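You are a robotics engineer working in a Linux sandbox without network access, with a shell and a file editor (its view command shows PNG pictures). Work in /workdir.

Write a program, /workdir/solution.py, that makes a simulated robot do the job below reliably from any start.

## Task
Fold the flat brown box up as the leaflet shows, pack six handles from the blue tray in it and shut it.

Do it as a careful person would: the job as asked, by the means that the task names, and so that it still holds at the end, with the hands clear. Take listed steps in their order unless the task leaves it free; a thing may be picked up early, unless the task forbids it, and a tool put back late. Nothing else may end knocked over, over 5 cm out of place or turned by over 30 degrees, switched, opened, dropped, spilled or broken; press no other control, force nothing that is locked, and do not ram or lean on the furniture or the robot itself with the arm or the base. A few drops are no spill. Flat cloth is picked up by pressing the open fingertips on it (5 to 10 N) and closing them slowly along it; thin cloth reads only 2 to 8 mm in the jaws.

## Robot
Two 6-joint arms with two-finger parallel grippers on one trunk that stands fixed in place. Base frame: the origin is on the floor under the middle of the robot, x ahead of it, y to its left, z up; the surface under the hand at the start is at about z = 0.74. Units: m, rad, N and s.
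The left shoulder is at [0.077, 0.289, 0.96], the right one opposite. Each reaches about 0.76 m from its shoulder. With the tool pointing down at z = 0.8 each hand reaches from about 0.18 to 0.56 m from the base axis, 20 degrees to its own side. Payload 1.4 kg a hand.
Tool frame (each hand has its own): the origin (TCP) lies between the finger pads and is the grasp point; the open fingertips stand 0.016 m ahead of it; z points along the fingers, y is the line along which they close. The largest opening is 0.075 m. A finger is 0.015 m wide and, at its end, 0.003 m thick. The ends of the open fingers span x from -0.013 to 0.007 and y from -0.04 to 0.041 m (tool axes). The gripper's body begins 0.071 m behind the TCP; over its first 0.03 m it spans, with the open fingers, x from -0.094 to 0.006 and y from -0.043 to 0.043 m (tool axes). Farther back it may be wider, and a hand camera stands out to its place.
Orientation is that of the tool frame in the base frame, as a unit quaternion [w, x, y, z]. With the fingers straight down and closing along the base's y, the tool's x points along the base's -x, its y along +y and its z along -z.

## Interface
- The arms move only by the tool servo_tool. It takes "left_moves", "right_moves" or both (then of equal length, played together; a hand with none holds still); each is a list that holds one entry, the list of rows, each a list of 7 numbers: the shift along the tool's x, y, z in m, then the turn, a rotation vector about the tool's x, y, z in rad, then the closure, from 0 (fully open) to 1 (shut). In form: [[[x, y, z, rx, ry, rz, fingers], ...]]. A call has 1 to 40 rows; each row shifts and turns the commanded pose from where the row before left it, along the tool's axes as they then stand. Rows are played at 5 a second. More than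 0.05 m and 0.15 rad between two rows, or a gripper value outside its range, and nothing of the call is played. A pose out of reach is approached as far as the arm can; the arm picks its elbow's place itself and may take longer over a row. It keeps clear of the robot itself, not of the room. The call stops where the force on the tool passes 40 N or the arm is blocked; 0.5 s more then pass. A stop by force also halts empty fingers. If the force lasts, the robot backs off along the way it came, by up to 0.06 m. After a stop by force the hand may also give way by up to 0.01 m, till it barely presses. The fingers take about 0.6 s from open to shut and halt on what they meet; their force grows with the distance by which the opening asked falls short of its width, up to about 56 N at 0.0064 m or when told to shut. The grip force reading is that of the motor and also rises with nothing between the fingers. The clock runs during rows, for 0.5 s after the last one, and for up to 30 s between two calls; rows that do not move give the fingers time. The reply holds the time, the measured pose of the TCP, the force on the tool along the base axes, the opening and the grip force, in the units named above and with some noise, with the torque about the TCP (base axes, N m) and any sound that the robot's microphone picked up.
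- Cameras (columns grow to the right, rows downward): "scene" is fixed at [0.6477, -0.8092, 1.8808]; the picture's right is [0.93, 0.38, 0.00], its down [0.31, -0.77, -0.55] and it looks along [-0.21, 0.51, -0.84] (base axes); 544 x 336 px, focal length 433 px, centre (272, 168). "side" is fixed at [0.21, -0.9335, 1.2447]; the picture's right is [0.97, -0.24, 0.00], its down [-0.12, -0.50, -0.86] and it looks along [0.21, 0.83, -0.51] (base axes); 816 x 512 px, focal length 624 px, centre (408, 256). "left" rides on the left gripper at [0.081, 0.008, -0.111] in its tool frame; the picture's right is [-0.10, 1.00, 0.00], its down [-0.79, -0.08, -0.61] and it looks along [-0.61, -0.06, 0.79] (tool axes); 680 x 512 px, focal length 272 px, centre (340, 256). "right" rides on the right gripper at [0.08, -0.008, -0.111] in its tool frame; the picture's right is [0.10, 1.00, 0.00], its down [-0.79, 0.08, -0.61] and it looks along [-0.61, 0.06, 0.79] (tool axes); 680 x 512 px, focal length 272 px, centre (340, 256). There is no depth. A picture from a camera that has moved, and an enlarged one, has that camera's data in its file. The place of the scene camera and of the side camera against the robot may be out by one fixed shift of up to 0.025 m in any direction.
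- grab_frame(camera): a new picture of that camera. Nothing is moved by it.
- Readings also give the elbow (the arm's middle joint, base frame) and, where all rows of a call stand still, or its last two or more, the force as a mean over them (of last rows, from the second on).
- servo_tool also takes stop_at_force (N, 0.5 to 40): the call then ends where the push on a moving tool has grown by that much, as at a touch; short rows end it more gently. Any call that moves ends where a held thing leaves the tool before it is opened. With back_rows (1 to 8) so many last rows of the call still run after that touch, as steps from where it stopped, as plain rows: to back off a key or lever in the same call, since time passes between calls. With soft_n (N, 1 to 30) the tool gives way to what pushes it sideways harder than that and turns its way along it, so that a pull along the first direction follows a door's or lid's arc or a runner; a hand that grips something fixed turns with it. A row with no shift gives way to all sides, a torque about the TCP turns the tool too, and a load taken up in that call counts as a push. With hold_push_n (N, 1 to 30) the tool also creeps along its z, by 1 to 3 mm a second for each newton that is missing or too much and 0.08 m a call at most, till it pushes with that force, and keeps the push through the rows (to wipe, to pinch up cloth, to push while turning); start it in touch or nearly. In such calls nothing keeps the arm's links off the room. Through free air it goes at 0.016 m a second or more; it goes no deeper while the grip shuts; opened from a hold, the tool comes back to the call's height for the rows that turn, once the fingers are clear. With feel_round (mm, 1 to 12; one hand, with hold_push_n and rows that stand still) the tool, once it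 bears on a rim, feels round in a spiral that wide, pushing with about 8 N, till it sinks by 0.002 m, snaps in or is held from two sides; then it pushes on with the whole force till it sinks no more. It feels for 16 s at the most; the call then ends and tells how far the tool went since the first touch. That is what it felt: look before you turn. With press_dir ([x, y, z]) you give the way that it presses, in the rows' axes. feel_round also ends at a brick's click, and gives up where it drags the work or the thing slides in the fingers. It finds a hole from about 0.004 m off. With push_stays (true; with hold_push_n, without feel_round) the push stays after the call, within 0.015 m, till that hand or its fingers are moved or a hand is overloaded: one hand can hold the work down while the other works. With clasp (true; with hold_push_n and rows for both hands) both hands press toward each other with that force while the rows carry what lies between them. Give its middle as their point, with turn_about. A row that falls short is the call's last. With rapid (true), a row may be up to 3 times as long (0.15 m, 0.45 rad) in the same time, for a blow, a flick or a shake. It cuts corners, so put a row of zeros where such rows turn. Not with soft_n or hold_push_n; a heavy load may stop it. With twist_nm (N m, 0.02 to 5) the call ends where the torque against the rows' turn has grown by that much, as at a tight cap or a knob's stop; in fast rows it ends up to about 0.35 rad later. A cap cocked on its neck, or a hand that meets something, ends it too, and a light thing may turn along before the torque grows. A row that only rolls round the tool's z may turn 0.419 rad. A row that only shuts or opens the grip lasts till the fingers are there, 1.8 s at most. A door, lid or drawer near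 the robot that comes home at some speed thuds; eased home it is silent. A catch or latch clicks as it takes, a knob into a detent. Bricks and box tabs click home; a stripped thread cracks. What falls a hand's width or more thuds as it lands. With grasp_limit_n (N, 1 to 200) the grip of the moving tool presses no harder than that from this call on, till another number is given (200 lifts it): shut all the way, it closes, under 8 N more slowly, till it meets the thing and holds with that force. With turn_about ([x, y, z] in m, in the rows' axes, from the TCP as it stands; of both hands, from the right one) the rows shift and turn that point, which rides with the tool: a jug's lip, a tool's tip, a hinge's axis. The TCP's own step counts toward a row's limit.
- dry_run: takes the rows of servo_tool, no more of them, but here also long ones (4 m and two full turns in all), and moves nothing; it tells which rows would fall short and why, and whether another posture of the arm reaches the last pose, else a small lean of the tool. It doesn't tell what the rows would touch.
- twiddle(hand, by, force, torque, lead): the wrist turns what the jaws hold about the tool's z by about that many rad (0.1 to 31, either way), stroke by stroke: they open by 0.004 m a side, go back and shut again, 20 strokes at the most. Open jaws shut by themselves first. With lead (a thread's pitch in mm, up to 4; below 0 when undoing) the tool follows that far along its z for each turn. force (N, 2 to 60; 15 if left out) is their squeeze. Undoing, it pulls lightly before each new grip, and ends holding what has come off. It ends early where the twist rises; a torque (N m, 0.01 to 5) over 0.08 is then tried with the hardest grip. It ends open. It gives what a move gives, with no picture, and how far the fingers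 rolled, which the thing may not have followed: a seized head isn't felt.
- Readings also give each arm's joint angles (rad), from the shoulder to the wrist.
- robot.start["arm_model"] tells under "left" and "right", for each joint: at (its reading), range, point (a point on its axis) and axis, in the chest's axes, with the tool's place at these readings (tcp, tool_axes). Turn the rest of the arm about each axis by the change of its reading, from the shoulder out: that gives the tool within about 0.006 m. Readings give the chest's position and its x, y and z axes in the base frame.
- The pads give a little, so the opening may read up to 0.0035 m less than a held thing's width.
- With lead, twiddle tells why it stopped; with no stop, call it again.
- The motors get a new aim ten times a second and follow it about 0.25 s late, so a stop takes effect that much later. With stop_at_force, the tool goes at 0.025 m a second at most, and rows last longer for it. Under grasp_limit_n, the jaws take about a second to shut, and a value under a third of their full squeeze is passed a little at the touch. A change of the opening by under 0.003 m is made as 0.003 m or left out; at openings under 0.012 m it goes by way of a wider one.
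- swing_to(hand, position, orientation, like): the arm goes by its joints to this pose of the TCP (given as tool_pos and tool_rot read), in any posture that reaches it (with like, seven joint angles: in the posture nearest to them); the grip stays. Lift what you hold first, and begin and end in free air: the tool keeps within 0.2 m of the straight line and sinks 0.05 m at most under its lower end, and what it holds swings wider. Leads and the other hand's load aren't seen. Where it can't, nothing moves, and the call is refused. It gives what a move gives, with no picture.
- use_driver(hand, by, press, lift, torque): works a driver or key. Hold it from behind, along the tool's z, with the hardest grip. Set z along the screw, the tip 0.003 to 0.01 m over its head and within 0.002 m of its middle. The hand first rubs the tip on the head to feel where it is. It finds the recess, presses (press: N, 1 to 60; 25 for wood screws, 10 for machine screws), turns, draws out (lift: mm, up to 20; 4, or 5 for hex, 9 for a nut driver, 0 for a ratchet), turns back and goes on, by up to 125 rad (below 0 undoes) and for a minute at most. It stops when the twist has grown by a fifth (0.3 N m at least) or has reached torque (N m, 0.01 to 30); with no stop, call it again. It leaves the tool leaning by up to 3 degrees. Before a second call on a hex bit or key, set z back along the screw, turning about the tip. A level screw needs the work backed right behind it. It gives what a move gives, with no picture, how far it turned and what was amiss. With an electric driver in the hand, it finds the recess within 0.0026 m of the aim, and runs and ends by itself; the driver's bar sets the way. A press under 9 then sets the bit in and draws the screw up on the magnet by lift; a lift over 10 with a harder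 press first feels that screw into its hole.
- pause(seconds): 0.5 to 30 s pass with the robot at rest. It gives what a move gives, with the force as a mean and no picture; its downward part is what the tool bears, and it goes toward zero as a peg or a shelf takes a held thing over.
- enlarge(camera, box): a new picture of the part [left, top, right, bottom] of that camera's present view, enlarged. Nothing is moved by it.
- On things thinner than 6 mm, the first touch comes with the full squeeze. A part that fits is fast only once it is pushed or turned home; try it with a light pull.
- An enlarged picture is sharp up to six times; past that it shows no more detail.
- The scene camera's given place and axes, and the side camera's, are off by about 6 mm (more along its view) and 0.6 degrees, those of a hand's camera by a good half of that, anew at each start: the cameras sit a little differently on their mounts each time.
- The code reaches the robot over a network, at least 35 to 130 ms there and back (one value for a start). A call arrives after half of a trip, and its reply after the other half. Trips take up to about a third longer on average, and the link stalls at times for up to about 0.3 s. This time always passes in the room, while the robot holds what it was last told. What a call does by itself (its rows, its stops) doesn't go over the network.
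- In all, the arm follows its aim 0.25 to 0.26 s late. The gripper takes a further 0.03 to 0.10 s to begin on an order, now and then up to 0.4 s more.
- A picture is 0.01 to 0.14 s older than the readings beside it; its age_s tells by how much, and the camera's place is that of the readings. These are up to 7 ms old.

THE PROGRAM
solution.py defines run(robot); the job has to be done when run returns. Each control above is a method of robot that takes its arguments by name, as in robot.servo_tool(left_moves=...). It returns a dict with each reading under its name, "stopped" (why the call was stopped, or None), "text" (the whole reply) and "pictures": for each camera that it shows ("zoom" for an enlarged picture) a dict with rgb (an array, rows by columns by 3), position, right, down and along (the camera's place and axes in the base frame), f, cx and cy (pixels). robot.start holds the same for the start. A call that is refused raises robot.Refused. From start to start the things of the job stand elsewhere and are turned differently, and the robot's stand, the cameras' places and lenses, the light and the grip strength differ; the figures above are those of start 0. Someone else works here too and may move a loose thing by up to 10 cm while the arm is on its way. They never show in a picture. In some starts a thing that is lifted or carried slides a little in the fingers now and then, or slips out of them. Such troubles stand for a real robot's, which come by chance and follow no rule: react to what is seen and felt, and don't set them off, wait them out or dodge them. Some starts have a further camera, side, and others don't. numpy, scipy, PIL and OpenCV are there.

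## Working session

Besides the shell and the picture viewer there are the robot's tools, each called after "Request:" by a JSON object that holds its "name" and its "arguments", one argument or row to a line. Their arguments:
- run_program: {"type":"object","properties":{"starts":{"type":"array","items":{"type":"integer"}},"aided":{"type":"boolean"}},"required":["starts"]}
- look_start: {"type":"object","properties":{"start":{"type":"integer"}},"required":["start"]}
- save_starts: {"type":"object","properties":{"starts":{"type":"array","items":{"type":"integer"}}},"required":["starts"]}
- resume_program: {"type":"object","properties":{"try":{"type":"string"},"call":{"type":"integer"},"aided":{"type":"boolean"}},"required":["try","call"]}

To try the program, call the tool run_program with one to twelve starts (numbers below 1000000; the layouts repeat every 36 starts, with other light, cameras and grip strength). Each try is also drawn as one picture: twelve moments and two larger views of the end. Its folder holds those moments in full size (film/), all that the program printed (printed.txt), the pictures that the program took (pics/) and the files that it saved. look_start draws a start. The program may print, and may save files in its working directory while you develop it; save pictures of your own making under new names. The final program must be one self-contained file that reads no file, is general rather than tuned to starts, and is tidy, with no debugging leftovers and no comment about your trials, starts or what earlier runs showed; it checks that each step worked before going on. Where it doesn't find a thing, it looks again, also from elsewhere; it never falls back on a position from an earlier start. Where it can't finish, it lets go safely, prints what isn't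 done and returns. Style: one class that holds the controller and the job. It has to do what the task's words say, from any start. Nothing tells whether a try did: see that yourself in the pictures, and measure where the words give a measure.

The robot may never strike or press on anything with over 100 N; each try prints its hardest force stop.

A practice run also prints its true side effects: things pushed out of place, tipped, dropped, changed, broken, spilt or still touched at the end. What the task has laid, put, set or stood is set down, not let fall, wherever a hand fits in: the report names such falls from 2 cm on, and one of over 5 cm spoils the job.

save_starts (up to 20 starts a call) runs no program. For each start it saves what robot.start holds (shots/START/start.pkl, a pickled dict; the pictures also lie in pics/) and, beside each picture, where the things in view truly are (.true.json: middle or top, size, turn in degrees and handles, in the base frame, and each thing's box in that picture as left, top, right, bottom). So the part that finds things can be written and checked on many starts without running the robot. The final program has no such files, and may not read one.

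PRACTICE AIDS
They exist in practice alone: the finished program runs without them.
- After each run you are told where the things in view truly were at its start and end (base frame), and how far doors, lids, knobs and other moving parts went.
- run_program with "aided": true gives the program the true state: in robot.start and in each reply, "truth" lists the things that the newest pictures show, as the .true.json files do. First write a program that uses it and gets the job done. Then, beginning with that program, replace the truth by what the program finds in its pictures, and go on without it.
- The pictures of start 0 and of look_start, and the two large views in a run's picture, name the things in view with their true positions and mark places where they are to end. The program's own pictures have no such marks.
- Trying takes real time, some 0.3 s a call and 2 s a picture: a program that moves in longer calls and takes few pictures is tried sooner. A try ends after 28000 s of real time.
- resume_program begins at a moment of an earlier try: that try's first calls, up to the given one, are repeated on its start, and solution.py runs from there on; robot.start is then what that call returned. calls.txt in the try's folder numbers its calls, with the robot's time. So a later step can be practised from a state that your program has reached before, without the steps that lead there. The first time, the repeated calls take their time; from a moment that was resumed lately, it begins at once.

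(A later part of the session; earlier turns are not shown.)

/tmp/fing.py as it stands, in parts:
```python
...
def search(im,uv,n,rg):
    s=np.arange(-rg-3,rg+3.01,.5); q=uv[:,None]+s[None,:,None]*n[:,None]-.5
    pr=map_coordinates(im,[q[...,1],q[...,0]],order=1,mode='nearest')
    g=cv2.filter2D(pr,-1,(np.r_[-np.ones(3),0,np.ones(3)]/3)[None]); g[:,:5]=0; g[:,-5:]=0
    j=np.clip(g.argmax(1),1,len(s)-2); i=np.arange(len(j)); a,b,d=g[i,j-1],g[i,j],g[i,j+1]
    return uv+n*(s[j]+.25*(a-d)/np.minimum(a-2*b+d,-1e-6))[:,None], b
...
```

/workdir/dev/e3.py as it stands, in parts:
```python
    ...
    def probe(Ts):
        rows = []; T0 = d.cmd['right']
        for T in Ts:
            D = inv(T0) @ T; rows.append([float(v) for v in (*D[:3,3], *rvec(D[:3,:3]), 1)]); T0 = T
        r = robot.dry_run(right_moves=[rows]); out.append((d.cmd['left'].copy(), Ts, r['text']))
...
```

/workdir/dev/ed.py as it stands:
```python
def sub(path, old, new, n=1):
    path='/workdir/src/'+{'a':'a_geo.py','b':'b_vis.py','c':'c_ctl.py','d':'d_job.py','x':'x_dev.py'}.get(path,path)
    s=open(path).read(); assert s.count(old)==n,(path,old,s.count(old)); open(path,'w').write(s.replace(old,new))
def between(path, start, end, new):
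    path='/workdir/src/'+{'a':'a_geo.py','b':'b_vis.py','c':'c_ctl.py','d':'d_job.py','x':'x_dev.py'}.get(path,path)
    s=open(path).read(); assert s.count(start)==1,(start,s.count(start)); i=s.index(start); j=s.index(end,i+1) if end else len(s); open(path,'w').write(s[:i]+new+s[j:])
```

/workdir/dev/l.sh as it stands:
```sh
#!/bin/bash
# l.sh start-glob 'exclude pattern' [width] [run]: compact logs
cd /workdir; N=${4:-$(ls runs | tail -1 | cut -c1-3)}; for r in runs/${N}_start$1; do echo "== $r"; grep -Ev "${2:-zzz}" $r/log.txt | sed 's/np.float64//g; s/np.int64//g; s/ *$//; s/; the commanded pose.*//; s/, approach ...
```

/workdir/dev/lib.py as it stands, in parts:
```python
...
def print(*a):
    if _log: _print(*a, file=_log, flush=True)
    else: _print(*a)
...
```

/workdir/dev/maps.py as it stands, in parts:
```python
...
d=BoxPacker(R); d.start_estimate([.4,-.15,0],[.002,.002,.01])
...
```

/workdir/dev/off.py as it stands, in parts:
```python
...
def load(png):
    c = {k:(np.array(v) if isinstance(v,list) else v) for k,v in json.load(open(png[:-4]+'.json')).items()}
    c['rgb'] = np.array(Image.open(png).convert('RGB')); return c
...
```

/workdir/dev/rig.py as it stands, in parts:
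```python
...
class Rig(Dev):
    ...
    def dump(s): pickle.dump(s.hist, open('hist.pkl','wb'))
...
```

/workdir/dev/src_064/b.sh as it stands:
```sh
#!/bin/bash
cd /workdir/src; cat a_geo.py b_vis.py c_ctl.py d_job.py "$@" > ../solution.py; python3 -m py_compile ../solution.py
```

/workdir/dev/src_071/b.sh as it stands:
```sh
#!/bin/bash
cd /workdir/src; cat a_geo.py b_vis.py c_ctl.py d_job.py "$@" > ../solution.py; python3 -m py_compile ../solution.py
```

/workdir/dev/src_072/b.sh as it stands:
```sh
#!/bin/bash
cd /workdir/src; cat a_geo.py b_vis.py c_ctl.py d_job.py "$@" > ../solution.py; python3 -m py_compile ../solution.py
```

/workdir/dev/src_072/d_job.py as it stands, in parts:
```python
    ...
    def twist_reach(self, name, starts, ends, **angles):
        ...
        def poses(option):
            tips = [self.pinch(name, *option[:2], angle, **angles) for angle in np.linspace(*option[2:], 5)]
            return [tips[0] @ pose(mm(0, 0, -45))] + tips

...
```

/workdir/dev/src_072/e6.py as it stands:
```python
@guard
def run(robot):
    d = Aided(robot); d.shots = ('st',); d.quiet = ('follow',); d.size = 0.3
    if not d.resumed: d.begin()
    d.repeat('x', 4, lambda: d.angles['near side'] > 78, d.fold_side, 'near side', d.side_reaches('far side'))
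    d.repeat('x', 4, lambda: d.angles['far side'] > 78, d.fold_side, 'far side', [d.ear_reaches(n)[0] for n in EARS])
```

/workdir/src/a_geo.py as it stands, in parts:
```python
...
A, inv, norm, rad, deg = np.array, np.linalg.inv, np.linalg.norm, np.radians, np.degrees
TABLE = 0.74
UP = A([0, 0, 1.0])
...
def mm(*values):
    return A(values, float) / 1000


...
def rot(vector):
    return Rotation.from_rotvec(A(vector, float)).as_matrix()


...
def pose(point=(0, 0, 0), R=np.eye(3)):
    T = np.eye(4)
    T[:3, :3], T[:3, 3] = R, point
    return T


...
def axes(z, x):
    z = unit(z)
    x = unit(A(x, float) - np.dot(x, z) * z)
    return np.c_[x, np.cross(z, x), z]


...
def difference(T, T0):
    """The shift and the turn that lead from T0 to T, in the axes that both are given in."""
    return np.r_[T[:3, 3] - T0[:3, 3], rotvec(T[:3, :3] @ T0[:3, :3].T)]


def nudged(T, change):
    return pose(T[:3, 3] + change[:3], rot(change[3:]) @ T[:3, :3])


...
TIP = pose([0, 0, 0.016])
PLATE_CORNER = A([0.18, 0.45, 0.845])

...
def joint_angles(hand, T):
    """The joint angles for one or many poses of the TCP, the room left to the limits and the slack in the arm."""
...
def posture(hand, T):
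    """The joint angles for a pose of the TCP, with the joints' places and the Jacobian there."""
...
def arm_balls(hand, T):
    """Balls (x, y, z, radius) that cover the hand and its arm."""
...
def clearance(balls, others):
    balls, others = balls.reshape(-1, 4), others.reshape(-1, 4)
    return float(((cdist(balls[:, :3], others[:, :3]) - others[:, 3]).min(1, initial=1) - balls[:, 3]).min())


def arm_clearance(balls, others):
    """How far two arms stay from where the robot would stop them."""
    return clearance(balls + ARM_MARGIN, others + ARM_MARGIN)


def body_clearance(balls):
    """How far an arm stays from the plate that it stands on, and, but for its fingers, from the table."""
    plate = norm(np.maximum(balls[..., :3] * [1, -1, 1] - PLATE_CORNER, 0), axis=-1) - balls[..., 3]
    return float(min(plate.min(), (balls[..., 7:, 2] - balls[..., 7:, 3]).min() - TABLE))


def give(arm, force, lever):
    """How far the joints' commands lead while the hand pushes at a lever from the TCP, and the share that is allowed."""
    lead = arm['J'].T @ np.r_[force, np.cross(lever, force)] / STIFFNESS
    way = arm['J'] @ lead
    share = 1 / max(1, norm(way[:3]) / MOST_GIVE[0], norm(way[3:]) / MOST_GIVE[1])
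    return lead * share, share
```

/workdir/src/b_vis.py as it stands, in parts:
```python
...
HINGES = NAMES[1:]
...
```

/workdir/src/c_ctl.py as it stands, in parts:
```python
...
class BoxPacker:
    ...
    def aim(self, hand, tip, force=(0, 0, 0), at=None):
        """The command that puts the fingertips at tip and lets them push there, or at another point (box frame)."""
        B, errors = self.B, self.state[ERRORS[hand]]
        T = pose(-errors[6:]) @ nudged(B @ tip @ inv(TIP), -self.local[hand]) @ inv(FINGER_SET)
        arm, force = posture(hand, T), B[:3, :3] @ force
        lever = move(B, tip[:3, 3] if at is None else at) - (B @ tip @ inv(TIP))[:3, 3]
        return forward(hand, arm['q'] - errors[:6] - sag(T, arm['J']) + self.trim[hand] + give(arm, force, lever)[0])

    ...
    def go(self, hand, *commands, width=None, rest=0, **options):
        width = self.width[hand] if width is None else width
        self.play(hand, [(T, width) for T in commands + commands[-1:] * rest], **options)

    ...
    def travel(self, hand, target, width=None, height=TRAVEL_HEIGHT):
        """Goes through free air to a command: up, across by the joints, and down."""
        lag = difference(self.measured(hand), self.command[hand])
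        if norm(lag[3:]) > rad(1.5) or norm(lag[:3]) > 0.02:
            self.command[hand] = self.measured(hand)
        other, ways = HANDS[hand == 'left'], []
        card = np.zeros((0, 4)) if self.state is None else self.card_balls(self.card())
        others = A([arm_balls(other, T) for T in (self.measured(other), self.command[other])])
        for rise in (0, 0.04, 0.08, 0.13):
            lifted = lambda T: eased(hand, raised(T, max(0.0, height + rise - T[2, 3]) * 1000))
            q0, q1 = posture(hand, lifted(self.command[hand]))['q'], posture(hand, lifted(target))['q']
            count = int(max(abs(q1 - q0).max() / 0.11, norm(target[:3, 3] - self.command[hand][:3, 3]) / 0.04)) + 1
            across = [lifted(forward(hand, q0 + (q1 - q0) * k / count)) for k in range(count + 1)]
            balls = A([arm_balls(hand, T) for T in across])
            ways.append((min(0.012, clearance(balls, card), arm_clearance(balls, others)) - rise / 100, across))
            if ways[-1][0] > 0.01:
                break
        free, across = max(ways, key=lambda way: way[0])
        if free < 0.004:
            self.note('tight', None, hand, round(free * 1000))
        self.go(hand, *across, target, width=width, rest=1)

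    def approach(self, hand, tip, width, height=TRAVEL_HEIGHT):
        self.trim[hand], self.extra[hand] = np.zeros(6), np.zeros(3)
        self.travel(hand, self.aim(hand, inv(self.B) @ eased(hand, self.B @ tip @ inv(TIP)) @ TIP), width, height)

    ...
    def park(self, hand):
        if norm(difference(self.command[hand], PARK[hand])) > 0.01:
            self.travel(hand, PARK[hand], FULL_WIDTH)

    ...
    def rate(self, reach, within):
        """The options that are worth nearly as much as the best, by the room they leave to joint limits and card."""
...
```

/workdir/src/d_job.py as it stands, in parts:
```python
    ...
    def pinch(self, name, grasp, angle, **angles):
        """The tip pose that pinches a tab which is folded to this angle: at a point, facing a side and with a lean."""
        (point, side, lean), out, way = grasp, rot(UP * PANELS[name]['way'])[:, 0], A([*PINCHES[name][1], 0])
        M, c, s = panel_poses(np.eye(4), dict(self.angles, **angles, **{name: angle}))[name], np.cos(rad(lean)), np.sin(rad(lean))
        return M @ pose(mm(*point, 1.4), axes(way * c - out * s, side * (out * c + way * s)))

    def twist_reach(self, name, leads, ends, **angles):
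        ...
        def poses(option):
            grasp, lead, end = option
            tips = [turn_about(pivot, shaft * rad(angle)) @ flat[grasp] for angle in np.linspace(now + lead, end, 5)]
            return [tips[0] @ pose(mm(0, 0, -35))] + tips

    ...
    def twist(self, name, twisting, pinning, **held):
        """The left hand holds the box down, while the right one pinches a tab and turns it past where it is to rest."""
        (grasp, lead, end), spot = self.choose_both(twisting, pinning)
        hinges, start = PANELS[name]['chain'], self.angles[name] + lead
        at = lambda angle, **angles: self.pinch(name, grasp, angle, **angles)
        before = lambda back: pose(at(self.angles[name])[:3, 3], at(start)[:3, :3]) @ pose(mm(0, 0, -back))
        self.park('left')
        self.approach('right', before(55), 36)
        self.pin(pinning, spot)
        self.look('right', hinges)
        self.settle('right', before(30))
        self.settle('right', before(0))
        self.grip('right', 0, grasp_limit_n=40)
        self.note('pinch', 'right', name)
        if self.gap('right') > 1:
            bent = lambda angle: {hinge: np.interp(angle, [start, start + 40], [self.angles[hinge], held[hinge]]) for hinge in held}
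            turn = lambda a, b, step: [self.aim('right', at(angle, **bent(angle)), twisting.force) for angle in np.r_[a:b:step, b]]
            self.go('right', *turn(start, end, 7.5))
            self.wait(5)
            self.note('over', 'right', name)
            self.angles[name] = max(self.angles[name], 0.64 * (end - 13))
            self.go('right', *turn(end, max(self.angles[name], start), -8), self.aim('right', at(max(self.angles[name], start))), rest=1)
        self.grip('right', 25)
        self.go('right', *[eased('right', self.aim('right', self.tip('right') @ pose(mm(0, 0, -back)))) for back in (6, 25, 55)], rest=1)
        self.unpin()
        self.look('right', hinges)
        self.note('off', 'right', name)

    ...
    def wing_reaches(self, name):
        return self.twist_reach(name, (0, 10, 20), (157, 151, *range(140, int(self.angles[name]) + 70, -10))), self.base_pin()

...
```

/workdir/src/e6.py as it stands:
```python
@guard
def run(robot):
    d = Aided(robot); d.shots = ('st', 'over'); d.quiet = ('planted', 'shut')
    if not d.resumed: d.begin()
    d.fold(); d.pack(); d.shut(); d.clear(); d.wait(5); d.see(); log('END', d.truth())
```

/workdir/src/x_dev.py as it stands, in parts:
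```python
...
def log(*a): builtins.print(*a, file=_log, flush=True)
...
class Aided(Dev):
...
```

Request:
{"name": "resume_program", "arguments": {
  "try": "072_start11",
  "call": 235,
  "aided": true
}}

```text
start 11: the program ran to its end; ended at 973 s after 261 calls; force stops 0; side effects: none; picture: runs/073_start11/film.png
truly, at the start (base frame, m): flat brown box middle [0.354, -0.103, 0.741], turned -177.0 degrees; handle middle [0.352, 0.262, 0.757], turned -110.0 degrees; flat brown box inside top [0.354, -0.104, 0.743], turned -177.0 degrees; handle middle [0.507, 0.193, 0.757], turned -106.0 degrees; handle middle [0.478, 0.127, 0.757], turned -116.0 degrees; handle middle [0.4, 0.162, 0.757], turned -109.0 degrees; handle middle [0.323, 0.196, 0.757], turned -120.0 degrees; handle middle [0.43, 0.227, 0.757], turned -117.0 degrees; flat brown box right front ear middle [0.238, -0.006, 0.741], turned to -0.0 degrees (shut 90.0, open 0.0); flat brown box front wall middle [0.348, -0.002, 0.741], turned to -0.0 degrees (shut 90.0, open 0.0); flat brown box wall top middle [0.347, 0.025, 0.741], turned to -0.0 degrees (shut 90.0, open 0.0); flat brown box inner wall middle [0.345, 0.052, 0.741], turned to 0.0 degrees (shut 90.0, open 0.0); flat brown box right side middle [0.244, -0.109, 0.741], turned to 0.0 degrees (shut 90.0, open 0.0); flat brown box left front ear middle [0.459, 0.006, 0.741], turned to -0.0 degrees (shut 90.0, open 0.0); flat brown box right back ear middle [0.249, -0.209, 0.741], turned to 0.0 degrees (shut 90.0, open 0.0); flat brown box left side middle [0.465, -0.096, 0.741], turned to 0.0 degrees (shut 90.0, open 0.0)
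truly, at the end (base frame, m): flat brown box middle [0.374, -0.11, 0.741], turned 167.0 degrees; handle middle [0.352, 0.262, 0.757], turned -110.0 degrees; flat brown box inside top [0.374, -0.111, 0.743], turned 167.0 degrees; handle middle [0.507, 0.193, 0.757], turned -106.0 degrees; handle middle [0.478, 0.127, 0.757], turned -116.0 degrees; handle middle [0.4, 0.162, 0.757], turned -109.0 degrees; handle middle [0.323, 0.196, 0.757], turned -120.0 degrees; handle middle [0.43, 0.227, 0.757], turned -117.0 degrees; flat brown box wall top middle [0.39, -0.038, 0.79], turned to 81.1 degrees (shut 90.0, open 0.0); flat brown box inner wall middle [0.389, -0.042, 0.767], turned to 97.9 degrees (shut 90.0, open 0.0); flat brown box front wall middle [0.391, -0.035, 0.766], turned to 89.5 degrees (shut 90.0, open 0.0); flat brown box right side middle [0.289, -0.091, 0.766], turned to 88.8 degrees (shut 90.0, open 0.0); flat brown box right front ear middle [0.334, -0.025, 0.766], turned to 89.6 degrees (shut 90.0, open 0.0); flat brown box left side middle [0.459, -0.129, 0.766], turned to 88.8 degrees (shut 90.0, open 0.0); flat brown box left front ear middle [0.446, -0.051, 0.766], turned to 89.6 degrees (shut 90.0, open 0.0); flat brown box right back ear middle [0.299, -0.168, 0.766], turned to 90.6 degrees (shut 90.0, open 0.0)
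truly, parts that move: flat brown box right front ear turns from 90 (shut) to 0 (open) degrees: -0 at the start, -7.6 to 155.9 on the way, 89.6 at the end; flat brown box front wall turns from 90 (shut) to 0 (open) degrees: -0 at the start, -0 to 91.3 on the way, 89.5 at the end; flat brown box wall top turns from 90 (shut) to 0 (open) degrees: -0 at the start, -0.2 to 98.9 on the way, 81.1 at the end; flat brown box inner wall turns from 90 (shut) to 0 (open) degrees: 0 at the start, 0 to 108.6 on the way, 97.9 at the end; flat brown box right side turns from 90 (shut) to 0 (open) degrees: 0 at the start, 0 to 139.9 on the way, 88.8 at the end; flat brown box left front ear turns from 90 (shut) to 0 (open) degrees: -0 at the start, -0.6 to 147.5 on the way, 89.6 at the end; flat brown box right back ear turns from 90 (shut) to 0 (open) degrees: 0 at the start, -7.9 to 156.7 on the way, 90.6 at the end; flat brown box left side turns from 90 (shut) to 0 (open) degrees: 0 at the start, 0 to 139.9 on the way, 88.8 at the end
```

```bash
cd /workdir; bash dev/l.sh 11 '^follow|survey' 160 | awk '/-- ck/{f=1} f'
```

```text
-- ck 289 real 71
st      l #294 [-9 50 14|-9 76 13] F 2 -0 4 gap 25.2 g 3 box 370 -103 -14 t0 rim=99 inner=55 fs=92 ns=91 ffe=92 nfe=92
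eased   l #295 20 [-9 61 14|-9 84 14] F -2 2 3 gap 22.4 g 22
st      l #297 0 [-7 64 14|-7 73 14] F -0 -0 4 gap 8.4 g 56 box 369 -116 -14 t1 rim=72 inner=108 fs=88 ns=88 ffe=90 nfe=90
eased   l #298 15 [-13 67 2|-13 82 2] F -1 1 -0 gap 15.4 g 0
st      l #300 0 [-11 69 4|-11 78 4] F -2 -0 -1 gap 8.4 g 57 box 370 -116 -14 t0
eased   l #301 13 [-11 66 4|-11 80 4] F -1 0 0 gap 13.3 g 0
st      l #303 0 [-11 69 3|-11 78 3] F -0 1 1 gap 8.4 g 56 box 371 -115 -14 t0 rim=78 inner=103
eased   l #304 13 [-10 66 3|-10 80 3] F -1 0 0 gap 13.3 g 0
st      l #306 0 [-11 69 3|-11 77 3] F 1 -0 -0 gap 8.4 g 56 box 371 -115 -14 t0
eased   l #307 13 [-12 67 2|-12 81 2] F -1 0 0 gap 13.3 g 0
st      l #309 0 [-11 69 3|-11 78 3] F -2 1 0 gap 8.4 g 56 box 371 -115 -14 t0 rim=80 inner=101
eased   l #310 13 [-11 68 2|-11 81 2] F 0 0 0 gap 13.3 g 0
   NOTE 311 heard: click, click
st      l #312 2 [-11 70 2|-11 78 2] F -0 0 -0 gap 8.4 g 56 box 371 -114 -14 t0
off     l #316 [-20 59 50|-20 90 50] F -0 -1 0 gap 30.4 g 0 box 371 -115 -14 t0 inner=99
-- ck 316 real 98
   choose right (0, -1, 0) room 0.39 free 9 apart 102 share 1.00
   choose left ('front', 0, 1, -12) room 0.45 free 35 apart 102 share 1.00
hold    l #333 [0 69 20|0 78 20] F -1 0 1 gap 8.8 g 51
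st      r #341 [-1 -290 5] F 1 -1 -0  box 374 -110 -13 t0 back=3 lid=3
st      r #352 [0 -131 34] F -0 -2 0  box 374 -110 -13 t0 back=17 lid=35
st      r #360 [-0 -71 47] F -1 -3 5  box 374 -109 -13 t0 back=90 lid=22
off     l #366 [-1 58 67|-1 88 67] F 0 -1 -1 gap 29.7 g 0 box 374 -109 -13 t0
-- ck 366 real 159
   choose right (((107, -200), -1, 0), 10, 90) room -0.34 free 1 apart 12 share 1.00
   choose left ((-25, 15), (-28, 14), 180) room 1.12 free 1 apart 12 share 1.00
   tight  left 4
   NOTE 369 left hand out of reach: row 14 (row 14: the arm would meet the other arm; short by 0.013 m and 0.0 rad)
   lost  out of reach
   NOTE 371 left hand out of reach: row 2 (row 2: the arm would meet the other arm; short by 0.006 m and 0.0 rad)
   tight  right -4
-- ck 376 real 178
   choose right (((107, -231), -1, 0), 0, 110) room 0.33 free 8 apart 58 share 1.00
   choose left ((0, 35), (0, 12), 90) room 0.30 free 5 apart 58 share 1.00
pinned  l #383 [-1 33 2] F 1 -2 12
pinch   r #389 far wing [106 -166 124|106 -164 125] F -1 -0 -0 gap 2.4 g 34
over    r #392 far wing [76 -143 135|73 -144 135] F 1 0 0 gap 2.4 g 34 box 374 -109 -13 t0 back=39 lid=21 fw=108
off     r #398 far wing [104 -179 177|82 -168 183] F -0 0 -0 gap 25.2 g 0 box 374 -109 -13 t0 fw=62
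-- ck 398 real 217
   choose right (((107, -200), -1, 30), 10, 140) room 0.18 free 10 apart 28 share 1.00
   choose left ((-25, -5), (0, 23), 180) room 0.43 free 2 apart 28 share 1.00
pinned  l #404 [-25 -4 0] F 1 -2 13
pinch   r #409 far wing [93 -132 109|91 -131 109] F 1 1 1 gap 2.1 g 34
over    r #412 far wing [64 -137 105|63 -138 104] F 0 1 -1 gap 2.1 g 35 box 375 -109 -13 t0 fw=138
off     r #418 far wing [104 -130 161|79 -127 163] F 0 -1 -1 gap 25.2 g 0 box 375 -109 -13 t0 fw=80
-- ck 418 real 256
   choose right (((107, -231), -1, 45), 10, 151) room 0.08 free 4 apart 28 share 1.00
   choose left ((-25, 15), (-15, 20), 180) room 0.88 free 2 apart 28 share 1.00
pinned  l #424 [-27 16 2] F 1 -1 13
pinch   r #431 far wing [87 -149 134|84 -149 134] F 1 3 -0 gap 2.1 g 35
over    r #434 far wing [62 -158 129|61 -160 128] F 1 2 -0 gap 2.4 g 35 box 374 -110 -13 t0 back=43 lid=15 fw=150
off     r #440 far wing [95 -136 184|70 -136 184] F -0 -0 -2 gap 25.2 g 0 box 374 -110 -13 t0 back=40 lid=18 fw=89
-- ck 440 real 293
   choose right (((-107, -231), -1, 30), 20, 151) room 0.10 free -4 apart 47 share 1.00
   choose left ((-25, 15), (0, 12), 180) room 0.29 free 9 apart 47 share 1.00
   NOTE 441 right hand out of reach: row 17 (row 17: the arm would meet the robot's body; short by 0.013 m and 0.052 rad)
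   lost  out of reach
-- ck 445 real 321
   choose right (((-107, -231), -1, 30), 20, 151) room 0.09 free -4 apart 38 share 1.00
   choose left ((-25, 35), (0, 12), 135) room 0.33 free 2 apart 38 share 1.00
   NOTE 446 right hand out of reach: row 19 (row 19: the arm would meet the robot's body; short by 0.01 m and 0.122 rad)
   lost  out of reach
-- ck 450 real 363
   choose right (((-107, -231), -1, 45), 20, 151) room 0.05 free 3 apart 25 share 1.00
   choose left ((25, 15), (-15, 20), 180) room 0.55 free 2 apart 25 share 1.00
   NOTE 451 right hand out of reach: row 22 (row 22: the arm would meet the robot's body; short by 0.007 m and 0.087 rad)
   lost  out of reach
-- ck 455 real 388
   choose right (((-107, -231), 1, 30), 0, 90) room 0.16 free 2 apart 66 share 1.00
   choose left ((0, 35), (0, 12), 90) room 0.31 free 5 apart 66 share 1.00
   NOTE 456 right hand out of reach: row 11 (row 11: the arm would meet the robot's body; short by 0.003 m and 0.017 rad)
pinned  l #461 [-1 36 2] F 1 -1 13
   NOTE 464 right hand out of reach: row 1 (row 1: the arm would meet the robot's body; short by 0.011 m and 0.017 rad)
   lost  out of reach
-- ck 473 real 419
   choose right (((-107, -231), -1, 30), 20, 140) room 0.09 free 10 apart 35 share 1.00
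   choose left ((0, 15), (0, 23), 90) room 0.46 free 11 apart 35 share 1.00
   NOTE 474 right hand out of reach: row 19 (row 19: the arm would meet the robot's body; short by 0.009 m and 0.105 rad)
   lost  out of reach
-- ck 478 real 438
   choose right (((-107, -231), 1, 30), 0, 100) room 0.08 free 0 apart 26 share 1.00
   choose left ((-25, 15), (0, 12), 90) room 0.37 free 23 apart 26 share 1.00
   NOTE 479 right hand out of reach: row 11 (row 11: the arm would meet the robot's body; short by 0.005 m and 0.017 rad)
pinned  l #484 [-26 16 2] F -0 0 13
   NOTE 487 right hand out of reach: row 1 (row 1: the arm would meet the robot's body; short by 0.011 m and 0.017 rad)
   lost  out of reach
-- ck 496 real 470
UNFINISHED the near wing does not stay in
```

```bash
cd /workdir; export OMP_NUM_THREADS=1; cat > /tmp/w2.py <<'E'
import sys; sys.argv=['x']; __name__='m'
exec(open('/workdir/dev/maps.py').read())
ck=pickle.load(open('/workdir/runs/073_start11/ck_440.pkl','rb'))
for k in 'state angles local'.split(): setattr(d,k,ck[k])
for grasp,lead in ((((-107,-231),-1,30),20),(((-107,-231),-1,45),20),(((-107,-231),1,30),0)):
  for back in (55,30,0):
    at=lambda a:d.pinch('near wing',grasp,a)
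    T=d.aim('right',pose(at(0)[:3,3],at(lead)[:3,:3])@pose(mm(0,0,-back)))
    arm=posture('right',T); b=arm_balls('right',T)
    dist=np.hypot(b[:,0]-.06,b[:,1]+.3)-b[:,3]
    print(grasp,back,'q',np.round(arm['q'],2),'tcp',np.round(T[:3,3],3),'plate %.0f'%(body_clearance(b)*1000)); 
    o=np.argsort(dist[:24])[:3]; print('     ',[(i,np.round(b[i]*1000).tolist(),round(dist[i]*1000)) for i in o])
E
python3 /tmp/w2.py | sed 's/np.int64//g'; ls runs/073_start11/film | head -20
```

```text
((-107, -231), -1, 30) 55 q [ 1.04 -1.26  2.73  1.24 -0.37 -1.48] tcp [ 0.194 -0.271  0.93 ] plate 74
      [((23), [63.0, -294.0, 1126.0, 40.0], -33), ((17), [73.0, -269.0, 1069.0, 34.0], -1), ((16), [90.0, -264.0, 1041.0, 34.0], 12)]
((-107, -231), -1, 30) 30 q [ 0.85 -1.25  2.82  1.09 -0.27 -1.66] tcp [ 0.206 -0.267  0.908] plate 57
      [((23), [69.0, -289.0, 1103.0, 40.0], -26), ((17), [86.0, -265.0, 1047.0, 34.0], 10), ((16), [103.0, -260.0, 1019.0, 34.0], 25)]
((-107, -231), -1, 30) 0 q [ 0.72 -1.18  2.93  0.88 -0.21 -1.77] tcp [ 0.221 -0.26   0.882] plate 39
      [((23), [81.0, -282.0, 1077.0, 40.0], -12), ((17), [102.0, -260.0, 1022.0, 34.0], 25), ((16), [119.0, -254.0, 994.0, 34.0], 41)]
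((-107, -231), -1, 45) 55 q [ 1.75 -0.68  2.76  1.26 -0.75 -0.55] tcp [ 0.184 -0.254  0.928] plate 63
      [((9), [113.0, -262.0, 964.0, 20.0], 45), ((16), [60.0, -220.0, 1009.0, 34.0], 46), ((15), [85.0, -221.0, 984.0, 34.0], 49)]
((-107, -231), -1, 45) 30 q [ 1.52 -0.76  2.86  1.04 -0.76 -0.86] tcp [ 0.201 -0.255  0.908] plate 44
      [((23), [64.0, -221.0, 1080.0, 40.0], 40), ((17), [56.0, -220.0, 1015.0, 34.0], 46), ((16), [79.0, -221.0, 991.0, 34.0], 48)]
((-107, -231), -1, 45) 0 q [ 1.26 -0.81  2.97  0.74 -0.71 -1.21] tcp [ 0.221 -0.255  0.884] plate 21
      [((23), [80.0, -237.0, 1056.0, 40.0], 26), ((17), [78.0, -220.0, 993.0, 34.0], 48), ((16), [100.0, -221.0, 968.0, 34.0], 54)]
((-107, -231), 1, 30) 55 q [-0.66 -0.89  2.66  1.08  0.67 -0.17] tcp [ 0.187 -0.275  0.923] plate 66
      [((20), [61.0, -278.0, 976.0, 20.0], 2), ((19), [83.0, -293.0, 991.0, 10.0], 14), ((23), [113.0, -341.0, 1136.0, 40.0], 27)]
((-107, -231), 1, 30) 30 q [-0.49 -0.89  2.75  0.87  0.6   0.03] tcp [ 0.202 -0.267  0.904] plate 52
      [((20), [76.0, -269.0, 957.0, 20.0], 14), ((23), [119.0, -331.0, 1114.0, 40.0], 27), ((19), [98.0, -284.0, 972.0, 10.0], 31)]
((-107, -231), 1, 30) 0 q [-0.32 -0.83  2.84  0.63  0.52  0.2 ] tcp [ 0.22  -0.258  0.88 ] plate 46
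      [((23), [129.0, -323.0, 1088.0, 40.0], 33), ((20), [94.0, -259.0, 934.0, 20.0], 33), ((19), [116.0, -274.0, 948.0, 10.0], 52)]
00_0s.png
01_42s.png
02_91s.png
03_146s.png
04_234s.png
05_336s.png
06_514s.png
07_661s.png
08_751s.png
09_837s.png
10_927s.png
11_973s.png
```

View /workdir/runs/073_start11/film.png

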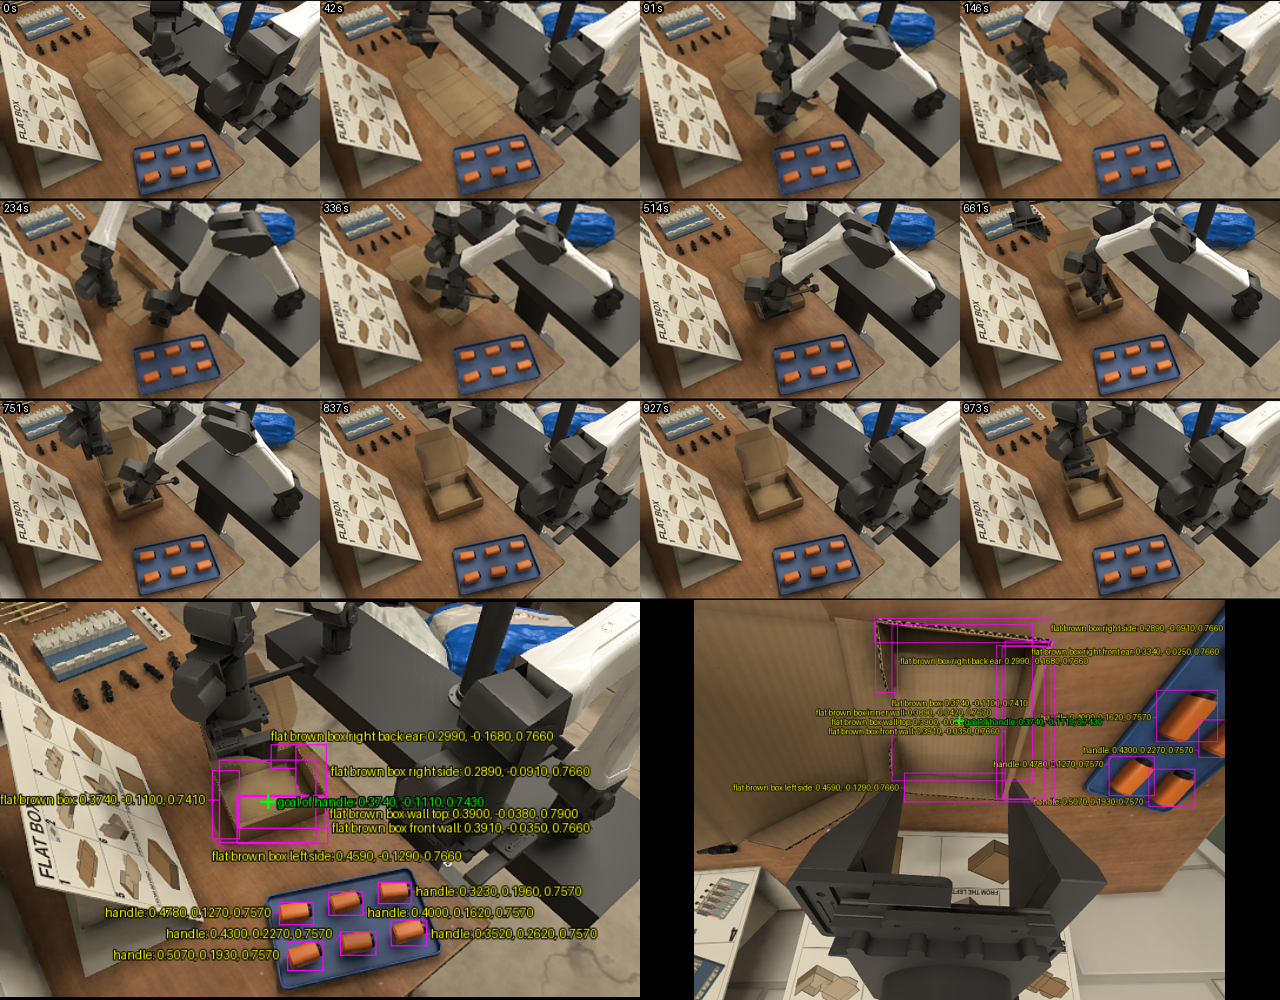

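```bash
cd /workdir; cat > src/e7.py <<'E'
@guard
def run(robot):
    d = Aided(robot); d.park('left'); d.go('right', pose([0.36, -0.3, 0.98], axes(-UP, [-1, 0, 0])), rest=2)
    rng = np.random.default_rng(1); out = []; here = d.command['right']
    row = lambda a, b: [*map(float, difference(inv(a) @ b, np.eye(4))), 0.0]
    while len(out) < 260:
        lean = rng.normal(0, 0.5, 2); R = rot([lean[0], lean[1] - 0.15, 0]) @ rot(UP * rng.uniform(-2, 2)) @ axes(-UP, [-1, 0, 0])
        end = A([rng.uniform(0.1, 0.17), rng.uniform(-0.42, -0.15), rng.uniform(0.8, 0.97)])
        path = [pose(end + [x, 0, 0], R) for x in np.arange(0.2, -0.001, -0.008)]
        room = joint_angles('right', A(path))[1]
        n = np.argmax(np.r_[room, -1] < 0.02)
        if n < 10: continue
        first = [nudged(here, difference(path[0], here) * t) for t in np.linspace(0, 1, 8)]
        if joint_angles('right', A(first))[1].min() < 0.02: continue
        path = [here] + path[:n]
        try: r = robot.dry_run(right_moves=[[row(a, b) for a, b in zip(path, path[1:])]])
        except robot.Refused as e: log('refused', e); continue
        out.append((path, r['text']))
        if len(out) < 6: log(r['text'][:300])
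    pickle.dump(out, open('probe.pkl', 'wb'))
E
bash src/b.sh x_dev.py e7.py
```

```text
(no output)
```

Request:
{"name": "run_program", "arguments": {
  "starts": [0],
  "aided": true
}}

```text
start 0: the program ran to its end; ended at 31 s after 262 calls; force stops 0; side effects: none; picture: runs/074_start0/film.png
truly, at the start (base frame, m): flat brown box middle [0.385, -0.231, 0.741], turned -180.0 degrees; handle middle [0.368, 0.07, 0.757], turned 73.0 degrees; flat brown box inside top [0.385, -0.233, 0.743], turned -180.0 degrees; handle middle [0.399, 0.135, 0.757], turned 63.0 degrees; handle middle [0.445, 0.034, 0.757], turned 62.0 degrees; handle middle [0.476, 0.099, 0.757], turned 70.0 degrees; handle middle [0.553, 0.063, 0.757], turned 59.0 degrees; handle middle [0.522, -0.002, 0.757], turned 69.0 degrees; flat brown box right front ear middle [0.274, -0.13, 0.741], turned to -0.0 degrees (shut 90.0, open 0.0); flat brown box front wall middle [0.384, -0.131, 0.741], turned to -0.0 degrees (shut 90.0, open 0.0); flat brown box wall top middle [0.384, -0.103, 0.741], turned to -0.0 degrees (shut 90.0, open 0.0); flat brown box inner wall middle [0.384, -0.076, 0.741], turned to 0.0 degrees (shut 90.0, open 0.0); flat brown box right side middle [0.274, -0.232, 0.741], turned to 0.0 degrees (shut 90.0, open 0.0); blue tray middle [0.46, 0.066, 0.746], turned 65.0 degrees; flat brown box left front ear middle [0.495, -0.128, 0.741], turned to -0.0 degrees (shut 90.0, open 0.0); flat brown box right back ear middle [0.275, -0.332, 0.741], turned to 0.0 degrees (shut 90.0, open 0.0)
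truly, at the end (base frame, m): flat brown box middle [0.385, -0.231, 0.741], turned -180.0 degrees; handle middle [0.368, 0.07, 0.757], turned 73.0 degrees; flat brown box inside top [0.385, -0.233, 0.743], turned -180.0 degrees; handle middle [0.399, 0.135, 0.757], turned 63.0 degrees; handle middle [0.445, 0.034, 0.757], turned 62.0 degrees; handle middle [0.476, 0.099, 0.757], turned 70.0 degrees; handle middle [0.553, 0.063, 0.757], turned 59.0 degrees; handle middle [0.522, -0.002, 0.757], turned 69.0 degrees; flat brown box back wall middle [0.386, -0.332, 0.741], turned to -0.0 degrees (shut 90.0, open 0.0); flat brown box right back ear middle [0.275, -0.332, 0.741], turned to 0.0 degrees (shut 90.0, open 0.0); flat brown box right side middle [0.274, -0.232, 0.741], turned to 0.0 degrees (shut 90.0, open 0.0); flat brown box lid middle [0.386, -0.428, 0.741], turned to 0.0 degrees (shut 90.0, open 0.0); flat brown box left back ear middle [0.496, -0.331, 0.741], turned to 0.0 degrees (shut 90.0, open 0.0); flat brown box right lid wing middle [0.286, -0.431, 0.741], turned to 0.0 degrees (shut 90.0, open 0.0); flat brown box left side middle [0.495, -0.231, 0.741], turned to 0.0 degrees (shut 90.0, open 0.0); flat brown box front wall middle [0.384, -0.131, 0.741], turned to -0.0 degrees (shut 90.0, open 0.0)
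truly, parts that move: flat brown box right front ear turns from 90 (shut) to 0 (open) degrees: -0 at the start, -0 to -0 on the way, -0 at the end; flat brown box front wall turns from 90 (shut) to 0 (open) degrees: -0 at the start, -0 to -0 on the way, -0 at the end; flat brown box wall top turns from 90 (shut) to 0 (open) degrees: -0 at the start, -0 to -0 on the way, -0 at the end; flat brown box inner wall turns from 90 (shut) to 0 (open) degrees: 0 at the start, 0 to 0 on the way, 0 at the end; flat brown box right side turns from 90 (shut) to 0 (open) degrees: 0 at the start, 0 to 0 on the way, 0 at the end; flat brown box left front ear turns from 90 (shut) to 0 (open) degrees: -0 at the start, -0 to -0 on the way, -0 at the end; flat brown box right back ear turns from 90 (shut) to 0 (open) degrees: 0 at the start, 0 to 0 on the way, 0 at the end; flat brown box left side turns from 90 (shut) to 0 (open) degrees: 0 at the start, 0 to 0 on the way, 0 at the end
```

```bash
cd /workdir; cat runs/074_start0/log.txt | cut -c1-300; python3 - <<'E'
import pickle,re,collections
o=pickle.load(open('/workdir/runs/074_start0/probe.pkl','rb'))
print(collections.Counter(tuple(sorted(set(re.findall(r'row \d+: ([a-z\' ]+)',t)))) for p,t in o))
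E
```

```text
every row is in reach
every row is in reach
right hand would fall short: row 14, 15, 16, 17, 18, 19, 20, 21, 22, 23, 24, 25, 26 (row 14: the arm would meet the robot's body; short by 0.007 m and 0.0 rad; no clear posture reaches the last pose from here)
right hand would fall short: row 21, 22, 23 (row 21: the arm would meet the robot's body; short by 0.004 m and 0.0 rad; no clear posture reaches the last pose from here)
right hand would fall short: row 11, 12, 13, 14, 15, 16, 17, 18, 19, 20, 21, 22, 23, 24, 25 (row 11: the arm would meet the robot's body; short by 0.011 m and 0.0 rad; no clear posture reaches the last pose from here)
Counter({("the arm would meet the robot's body",): 223, (): 37})
```

```bash
cd /workdir; export OMP_NUM_THREADS=1; cat > /tmp/p1.py <<'E'
import pickle,re
exec(open('/workdir/src/a_geo.py').read())
from scipy.optimize import least_squares
o=pickle.load(open('/workdir/runs/074_start0/probe.pkl','rb'))
hit=[];free=[]
for path,t in o:
    m=re.search(r'row (\d+): the arm.*?short by ([\d.]+)',t)
    if not m: free.append(arm_balls('right',path[-1])); continue
    k=int(m.group(1))
    if k>1: hit.append(arm_balls('right',pose([min(float(m.group(2)),.012),0,0])@path[k]))
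hit=A(hit);free=A(free); print(len(hit),len(free))
def parts(b,p):
    b=b[...,:24,:]
    plate=(norm(np.maximum(b[...,:3]*[1,-1,1]-PLATE_CORNER-[p[4],0,p[5]],0),axis=-1)-b[...,3])
    c=b[...,:3]-[p[0],-0.3,0]; 
    col=np.hypot(np.hypot(c[...,0],c[...,1]),np.maximum(c[...,2]-p[1],0))-p[2]-b[...,3]
    return plate,col
def cl(b,p): a,c=parts(b,p); return np.minimum(a.min(-1),c.min(-1))
p0=A([.06,.96,.06,0,0,0])
print('plate only',np.percentile([body_clearance(b)*1000 for b in hit],[5,25,50,75,95]).round())
r=least_squares(lambda p:np.r_[cl(hit,p),np.minimum(cl(free,p),0)],p0,loss='soft_l1',f_scale=.005); p=r.x; print(p.round(4))
a,c=parts(hit,p); w=a.min(-1)<c.min(-1); e=cl(hit,p)*1000
print('plate',w.sum(),np.percentile(e[w],[0,5,25,50,75,95,100]).round(),'col',(~w).sum(),np.percentile(e[~w],[0,5,25,50,75,95,100]).round(),'free',np.sort(cl(free,p)*1000)[:8].round())
for i in np.argsort(-e)[:14]: 
    j=c[i].argmin(); k=a[i].argmin(); print(round(e[i]),'col',j,(hit[i,j]*1000).round(),round(c[i,j]*1000),'plate',k,(hit[i,k]*1000).round(),round(a[i,k]*1000))
for j in range(24):
    s=[e[i] for i in range(len(e)) if (a[i].argmin() if w[i] else c[i].argmin())==j]
    if s: print(j,len(s),np.round(np.percentile(s,[0,50,100])))
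E
python3 /tmp/p1.py
```

```text
221 37
plate only [-5. 14. 27. 62. 97.]
[0.0778 0.9697 0.0557 0.     0.0178 0.0081]
plate 101 [-25. -20. -11.  -2.   4.  13.  26.] col 120 [-30. -24.  -8.  -0.  11.  18.  25.] free [-20. -20. -12.  -6.  -1.   4.   4.   6.]
26 col 0 [ 179. -294.  886.    7.] 39 plate 2 [ 194. -286.  885.    6.] 26
25 col 0 [ 146. -355.  901.    7.] 25 plate 0 [ 146. -355.  901.    7.] 40
23 col 10 [ 173. -296.  997.   20.] 23 plate 0 [ 178. -223.  949.    7.] 89
23 col 10 [ 127. -385.  960.   20.] 23 plate 8 [ 145. -417.  895.   17.] 25
22 col 9 [ 158. -317. 1023.   20.] 22 plate 0 [ 143. -364.  951.    7.] 91
22 col 0 [ 163. -301.  929.    7.] 22 plate 0 [ 163. -301.  929.    7.] 69
20 col 10 [ 153. -313. 1027.   20.] 20 plate 0 [ 173. -296.  944.    7.] 83
19 col 20 [ 191. -212. 1032.   20.] 81 plate 13 [ 185. -126.  892.   20.] 19
18 col 10 [ 156. -346.  994.   20.] 18 plate 0 [ 185. -335.  912.    7.] 52
18 col 14 [ 161. -256.  969.   20.] 18 plate 0 [ 151. -161.  900.    7.] 40
18 col 9 [ 149. -242.  988.   20.] 18 plate 0 [ 185. -285.  921.    7.] 60
18 col 9 [ 162. -296. 1010.   20.] 18 plate 0 [ 180. -276.  927.    7.] 66
18 col 20 [ 166. -227.  948.   20.] 39 plate 13 [177. -75. 891.  20.] 18
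18 col 14 [ 160. -257.  980.   20.] 18 plate 0 [ 121. -150.  947.    7.] 87
0 30 [-7.  1. 25.]
1 11 [-11.  -1.   8.]
2 1 [26. 26. 26.]
4 13 [-17.  -8.  10.]
6 13 [-25.   2.  16.]
7 1 [-3. -3. -3.]
8 1 [8. 8. 8.]
9 21 [-20.   8.  22.]
10 21 [-6. 11. 23.]
11 2 [-20.  -5.   9.]
12 4 [ 1.  6. 11.]
13 8 [-3. 13. 19.]
14 10 [-17.  -9.  18.]
15 1 [-9. -9. -9.]
16 4 [-15. -10.  -7.]
17 3 [-22. -13. -12.]
18 2 [-8. -1.  6.]
20 75 [-30.  -7.  18.]
```

```bash
cd /workdir; export OMP_NUM_THREADS=1; python3 - <<'E'
import sys; sys.path.insert(0,'/workdir/dev')
from ed import *
between('a','def body_clearance','\n\ndef give','''def body_clearance(balls):
    """How far an arm stays from the plate and the post that it stands on, and, but for its fingers, from the table."""
    plate = norm(np.maximum(balls[..., :3] * [1, -1, 1] - PLATE_CORNER, 0), axis=-1) - balls[..., 3]
    hand = abs(balls[..., :24, :]) - POST
    post = np.hypot(norm(hand[..., :2], axis=-1), np.maximum(hand[..., 2], 0)) - hand[..., 3]
    return float(min(plate.min(), post.min(), (balls[..., 7:, 2] - balls[..., 7:, 3]).min() - TABLE))
''')
sub('a','PLATE_CORNER = A([0.18, 0.45, 0.845])','PLATE_CORNER, POST = A([0.18, 0.45, 0.845]), A([0.078, 0.3, 0.97, -0.066])')
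sub('c','clearance(balls, card), arm_clearance(balls, others))','clearance(balls, card), arm_clearance(balls, others), body_clearance(balls))')
sub('d','tips[0] @ pose(mm(0, 0, -35))','tips[0] @ pose(mm(0, 0, -45))')
sub('d',"self.approach('right', before(55), 36)","self.approach('right', before(50), 36)")
sub('d',"for back in (6, 25, 55)]","for back in (6, 25, 45)]")
E
bash src/b.sh x_dev.py e6.py; cat > /tmp/w3.py <<'E'
import sys; a=sys.argv; sys.argv=['x']; __name__='m'
exec(open('/workdir/dev/maps.py').read())
Lr=dict(back=39,lid=float(a[1]))
def best(name,now):
    d.angles={n:0. for n in HINGES}|S|E|F|Lr|{name:now}
    c=d.rate(d.wing_reaches(name)[0],0)[0]; return c
print('lid',a[1],': far first/second  near first/second: end(room*100)')
for y in(-100,-160):
  for yaw in(-20,-10,0,10,20):
    line=[]
    for x in(385,420,455):
        d.state[-3:]=[x/1000,y/1000,rad(yaw)]; s=''
        for n in('far wing','near wing'):
            c=best(n,0); c2=best(n,min(80,0.64*(c.option[2]-13)))
            f=lambda c:'%3d(%2.0f)%s'%(c.option[2],min(c.room,.4)*100,'!' if c.free<-.005 else ' ')
            s+=f(c)+f(c2)+' '
        line.append(s)
    print(y,'%3d'%yaw,'| '.join(line),flush=True)
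E
(python3 /tmp/w3.py 10 > /tmp/a.txt & python3 /tmp/w3.py 25 > /tmp/b.txt; wait); cat /tmp/a.txt /tmp/b.txt
```

```text
lid 10 : far first/second  near first/second: end(room*100)
-100 -20 120(24) 151(18)  100(10)!151(26)  | 120(26) 151(27)   90(13)!151(32)  | 120(28) 151(16)   80(20) 151(33)  
-100 -10 110(21) 151( 8)  120(37)!151(35)  | 110(23) 151( 8)! 110(31)!151(27)  | 110( 8) 140( 8)  100(28) 151(17)  
-100   0 100( 6) 130( 7)  130(26)!151(20)  | 120(-19) 151(12)! 100(40) 151(10)  | 120(-32) 140( 5)! 100(40) 130(18)  
-100  10 110(-27) 140( 8)! 120(21) 140(14)  | 120(-44) 140( 6)  110(29) 140(10)  | 151(-32)!151(30)  110(30) 140(11)  
-100  20 120(-52) 151(16)  110(30) 140(10)! | 151(-38)!151(40)  110(32) 140( 1)! |  90(-56)!120(-73)  110(24) 140(-11)! 
-160 -20 100(28) 151( 8)  130(32)!151(19)  | 110(22) 151(16)! 120(35)!151(34)  | 110(25) 151( 7)! 110(28)!151(26)  
-160 -10 100(17) 151( 5)! 140(17)!151(26)  | 100( 7) 130( 7)  130(25)!151(18)  | 120(-18) 151(10)! 100(40) 151( 9)  
-160   0 110(-18) 151( 9)! 110(40) 151(13)  | 110(-27) 140( 5)! 110(33) 140(14)  | 120(-47) 140( 6)! 110(28) 140(13)  
-160  10 151(-14)!151(26)  120(21) 140(12)  | 151(-39)!151(21)  110(29) 140( 9)! | 151(-40)!151(40)  110(31) 140( 1)! 
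-160  20 157(-46)!151(34)  110(32) 140( 1)! | 157(-46)!151(30)  110(34) 140(-9)! | 157(-74)!151(40)  110(25) 140(-24)! 
lid 25 : far first/second  near first/second: end(room*100)
-100 -20 120(38) 151(18)  151(26) 151(40)  | 120(38) 140(22)  151(25) 151(34)  | 120(30) 151(10)  151(26) 151(26)  
-100 -10 110(28) 140(18)  151(16)!151(31)  | 110(28) 140(25)! 151(13) 151(22)  | 120( 6) 140(21)!  80(29) 151(12)  
-100   0 110(17) 140(21)! 110(24)!151(20)  | 120(-15) 140(16)! 100(23) 151(10)  | 120(-27) 151(20)! 100(24) 140(25)  
-100  10 120(-20) 151( 7)! 100(40) 151(10)  | 120(-32) 151( 9)! 100(40) 130(14)  | 120(-58) 140(-20)  100(40) 130(26)  
-100  20 120(-33) 151( 5)! 110(29) 140(12)  | 151(-33)!151(39)  110(30) 140(16)  | 100(-36)!130(-50)  110(26) 140( 8)  
-160 -20 110(33) 140(12)  157( 8)!151(37)  | 110(26) 140(16)  151(16)!151(30)  | 120(24) 140(15)  151(16) 151(21)  
-160 -10 110(22) 140(21)! 120(29)!151(27)  | 110(14) 140(20)! 110(24)!151(19)  | 120(-14) 140(15)! 100(21) 151( 9)  
-160   0 100( 7) 140(11)! 120(31)!151(19)  | 120(-19) 151( 5)! 100(40) 151( 9)  | 120(-35) 151( 5)! 100(40) 130(16)  
-160  10 110(-24) 140(10)! 110(31) 151(10)  | 120(-37) 140( 9)  110(29) 140(11)  | 151(-34)!151(35)  110(28) 140(18)  
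-160  20 110(-35) 140( 7)  120(21) 140(10)  | 151(-31)!151(23)  110(32) 140(13)! |  90(-39)!120(-53)  110(34) 140( 3)! 
```

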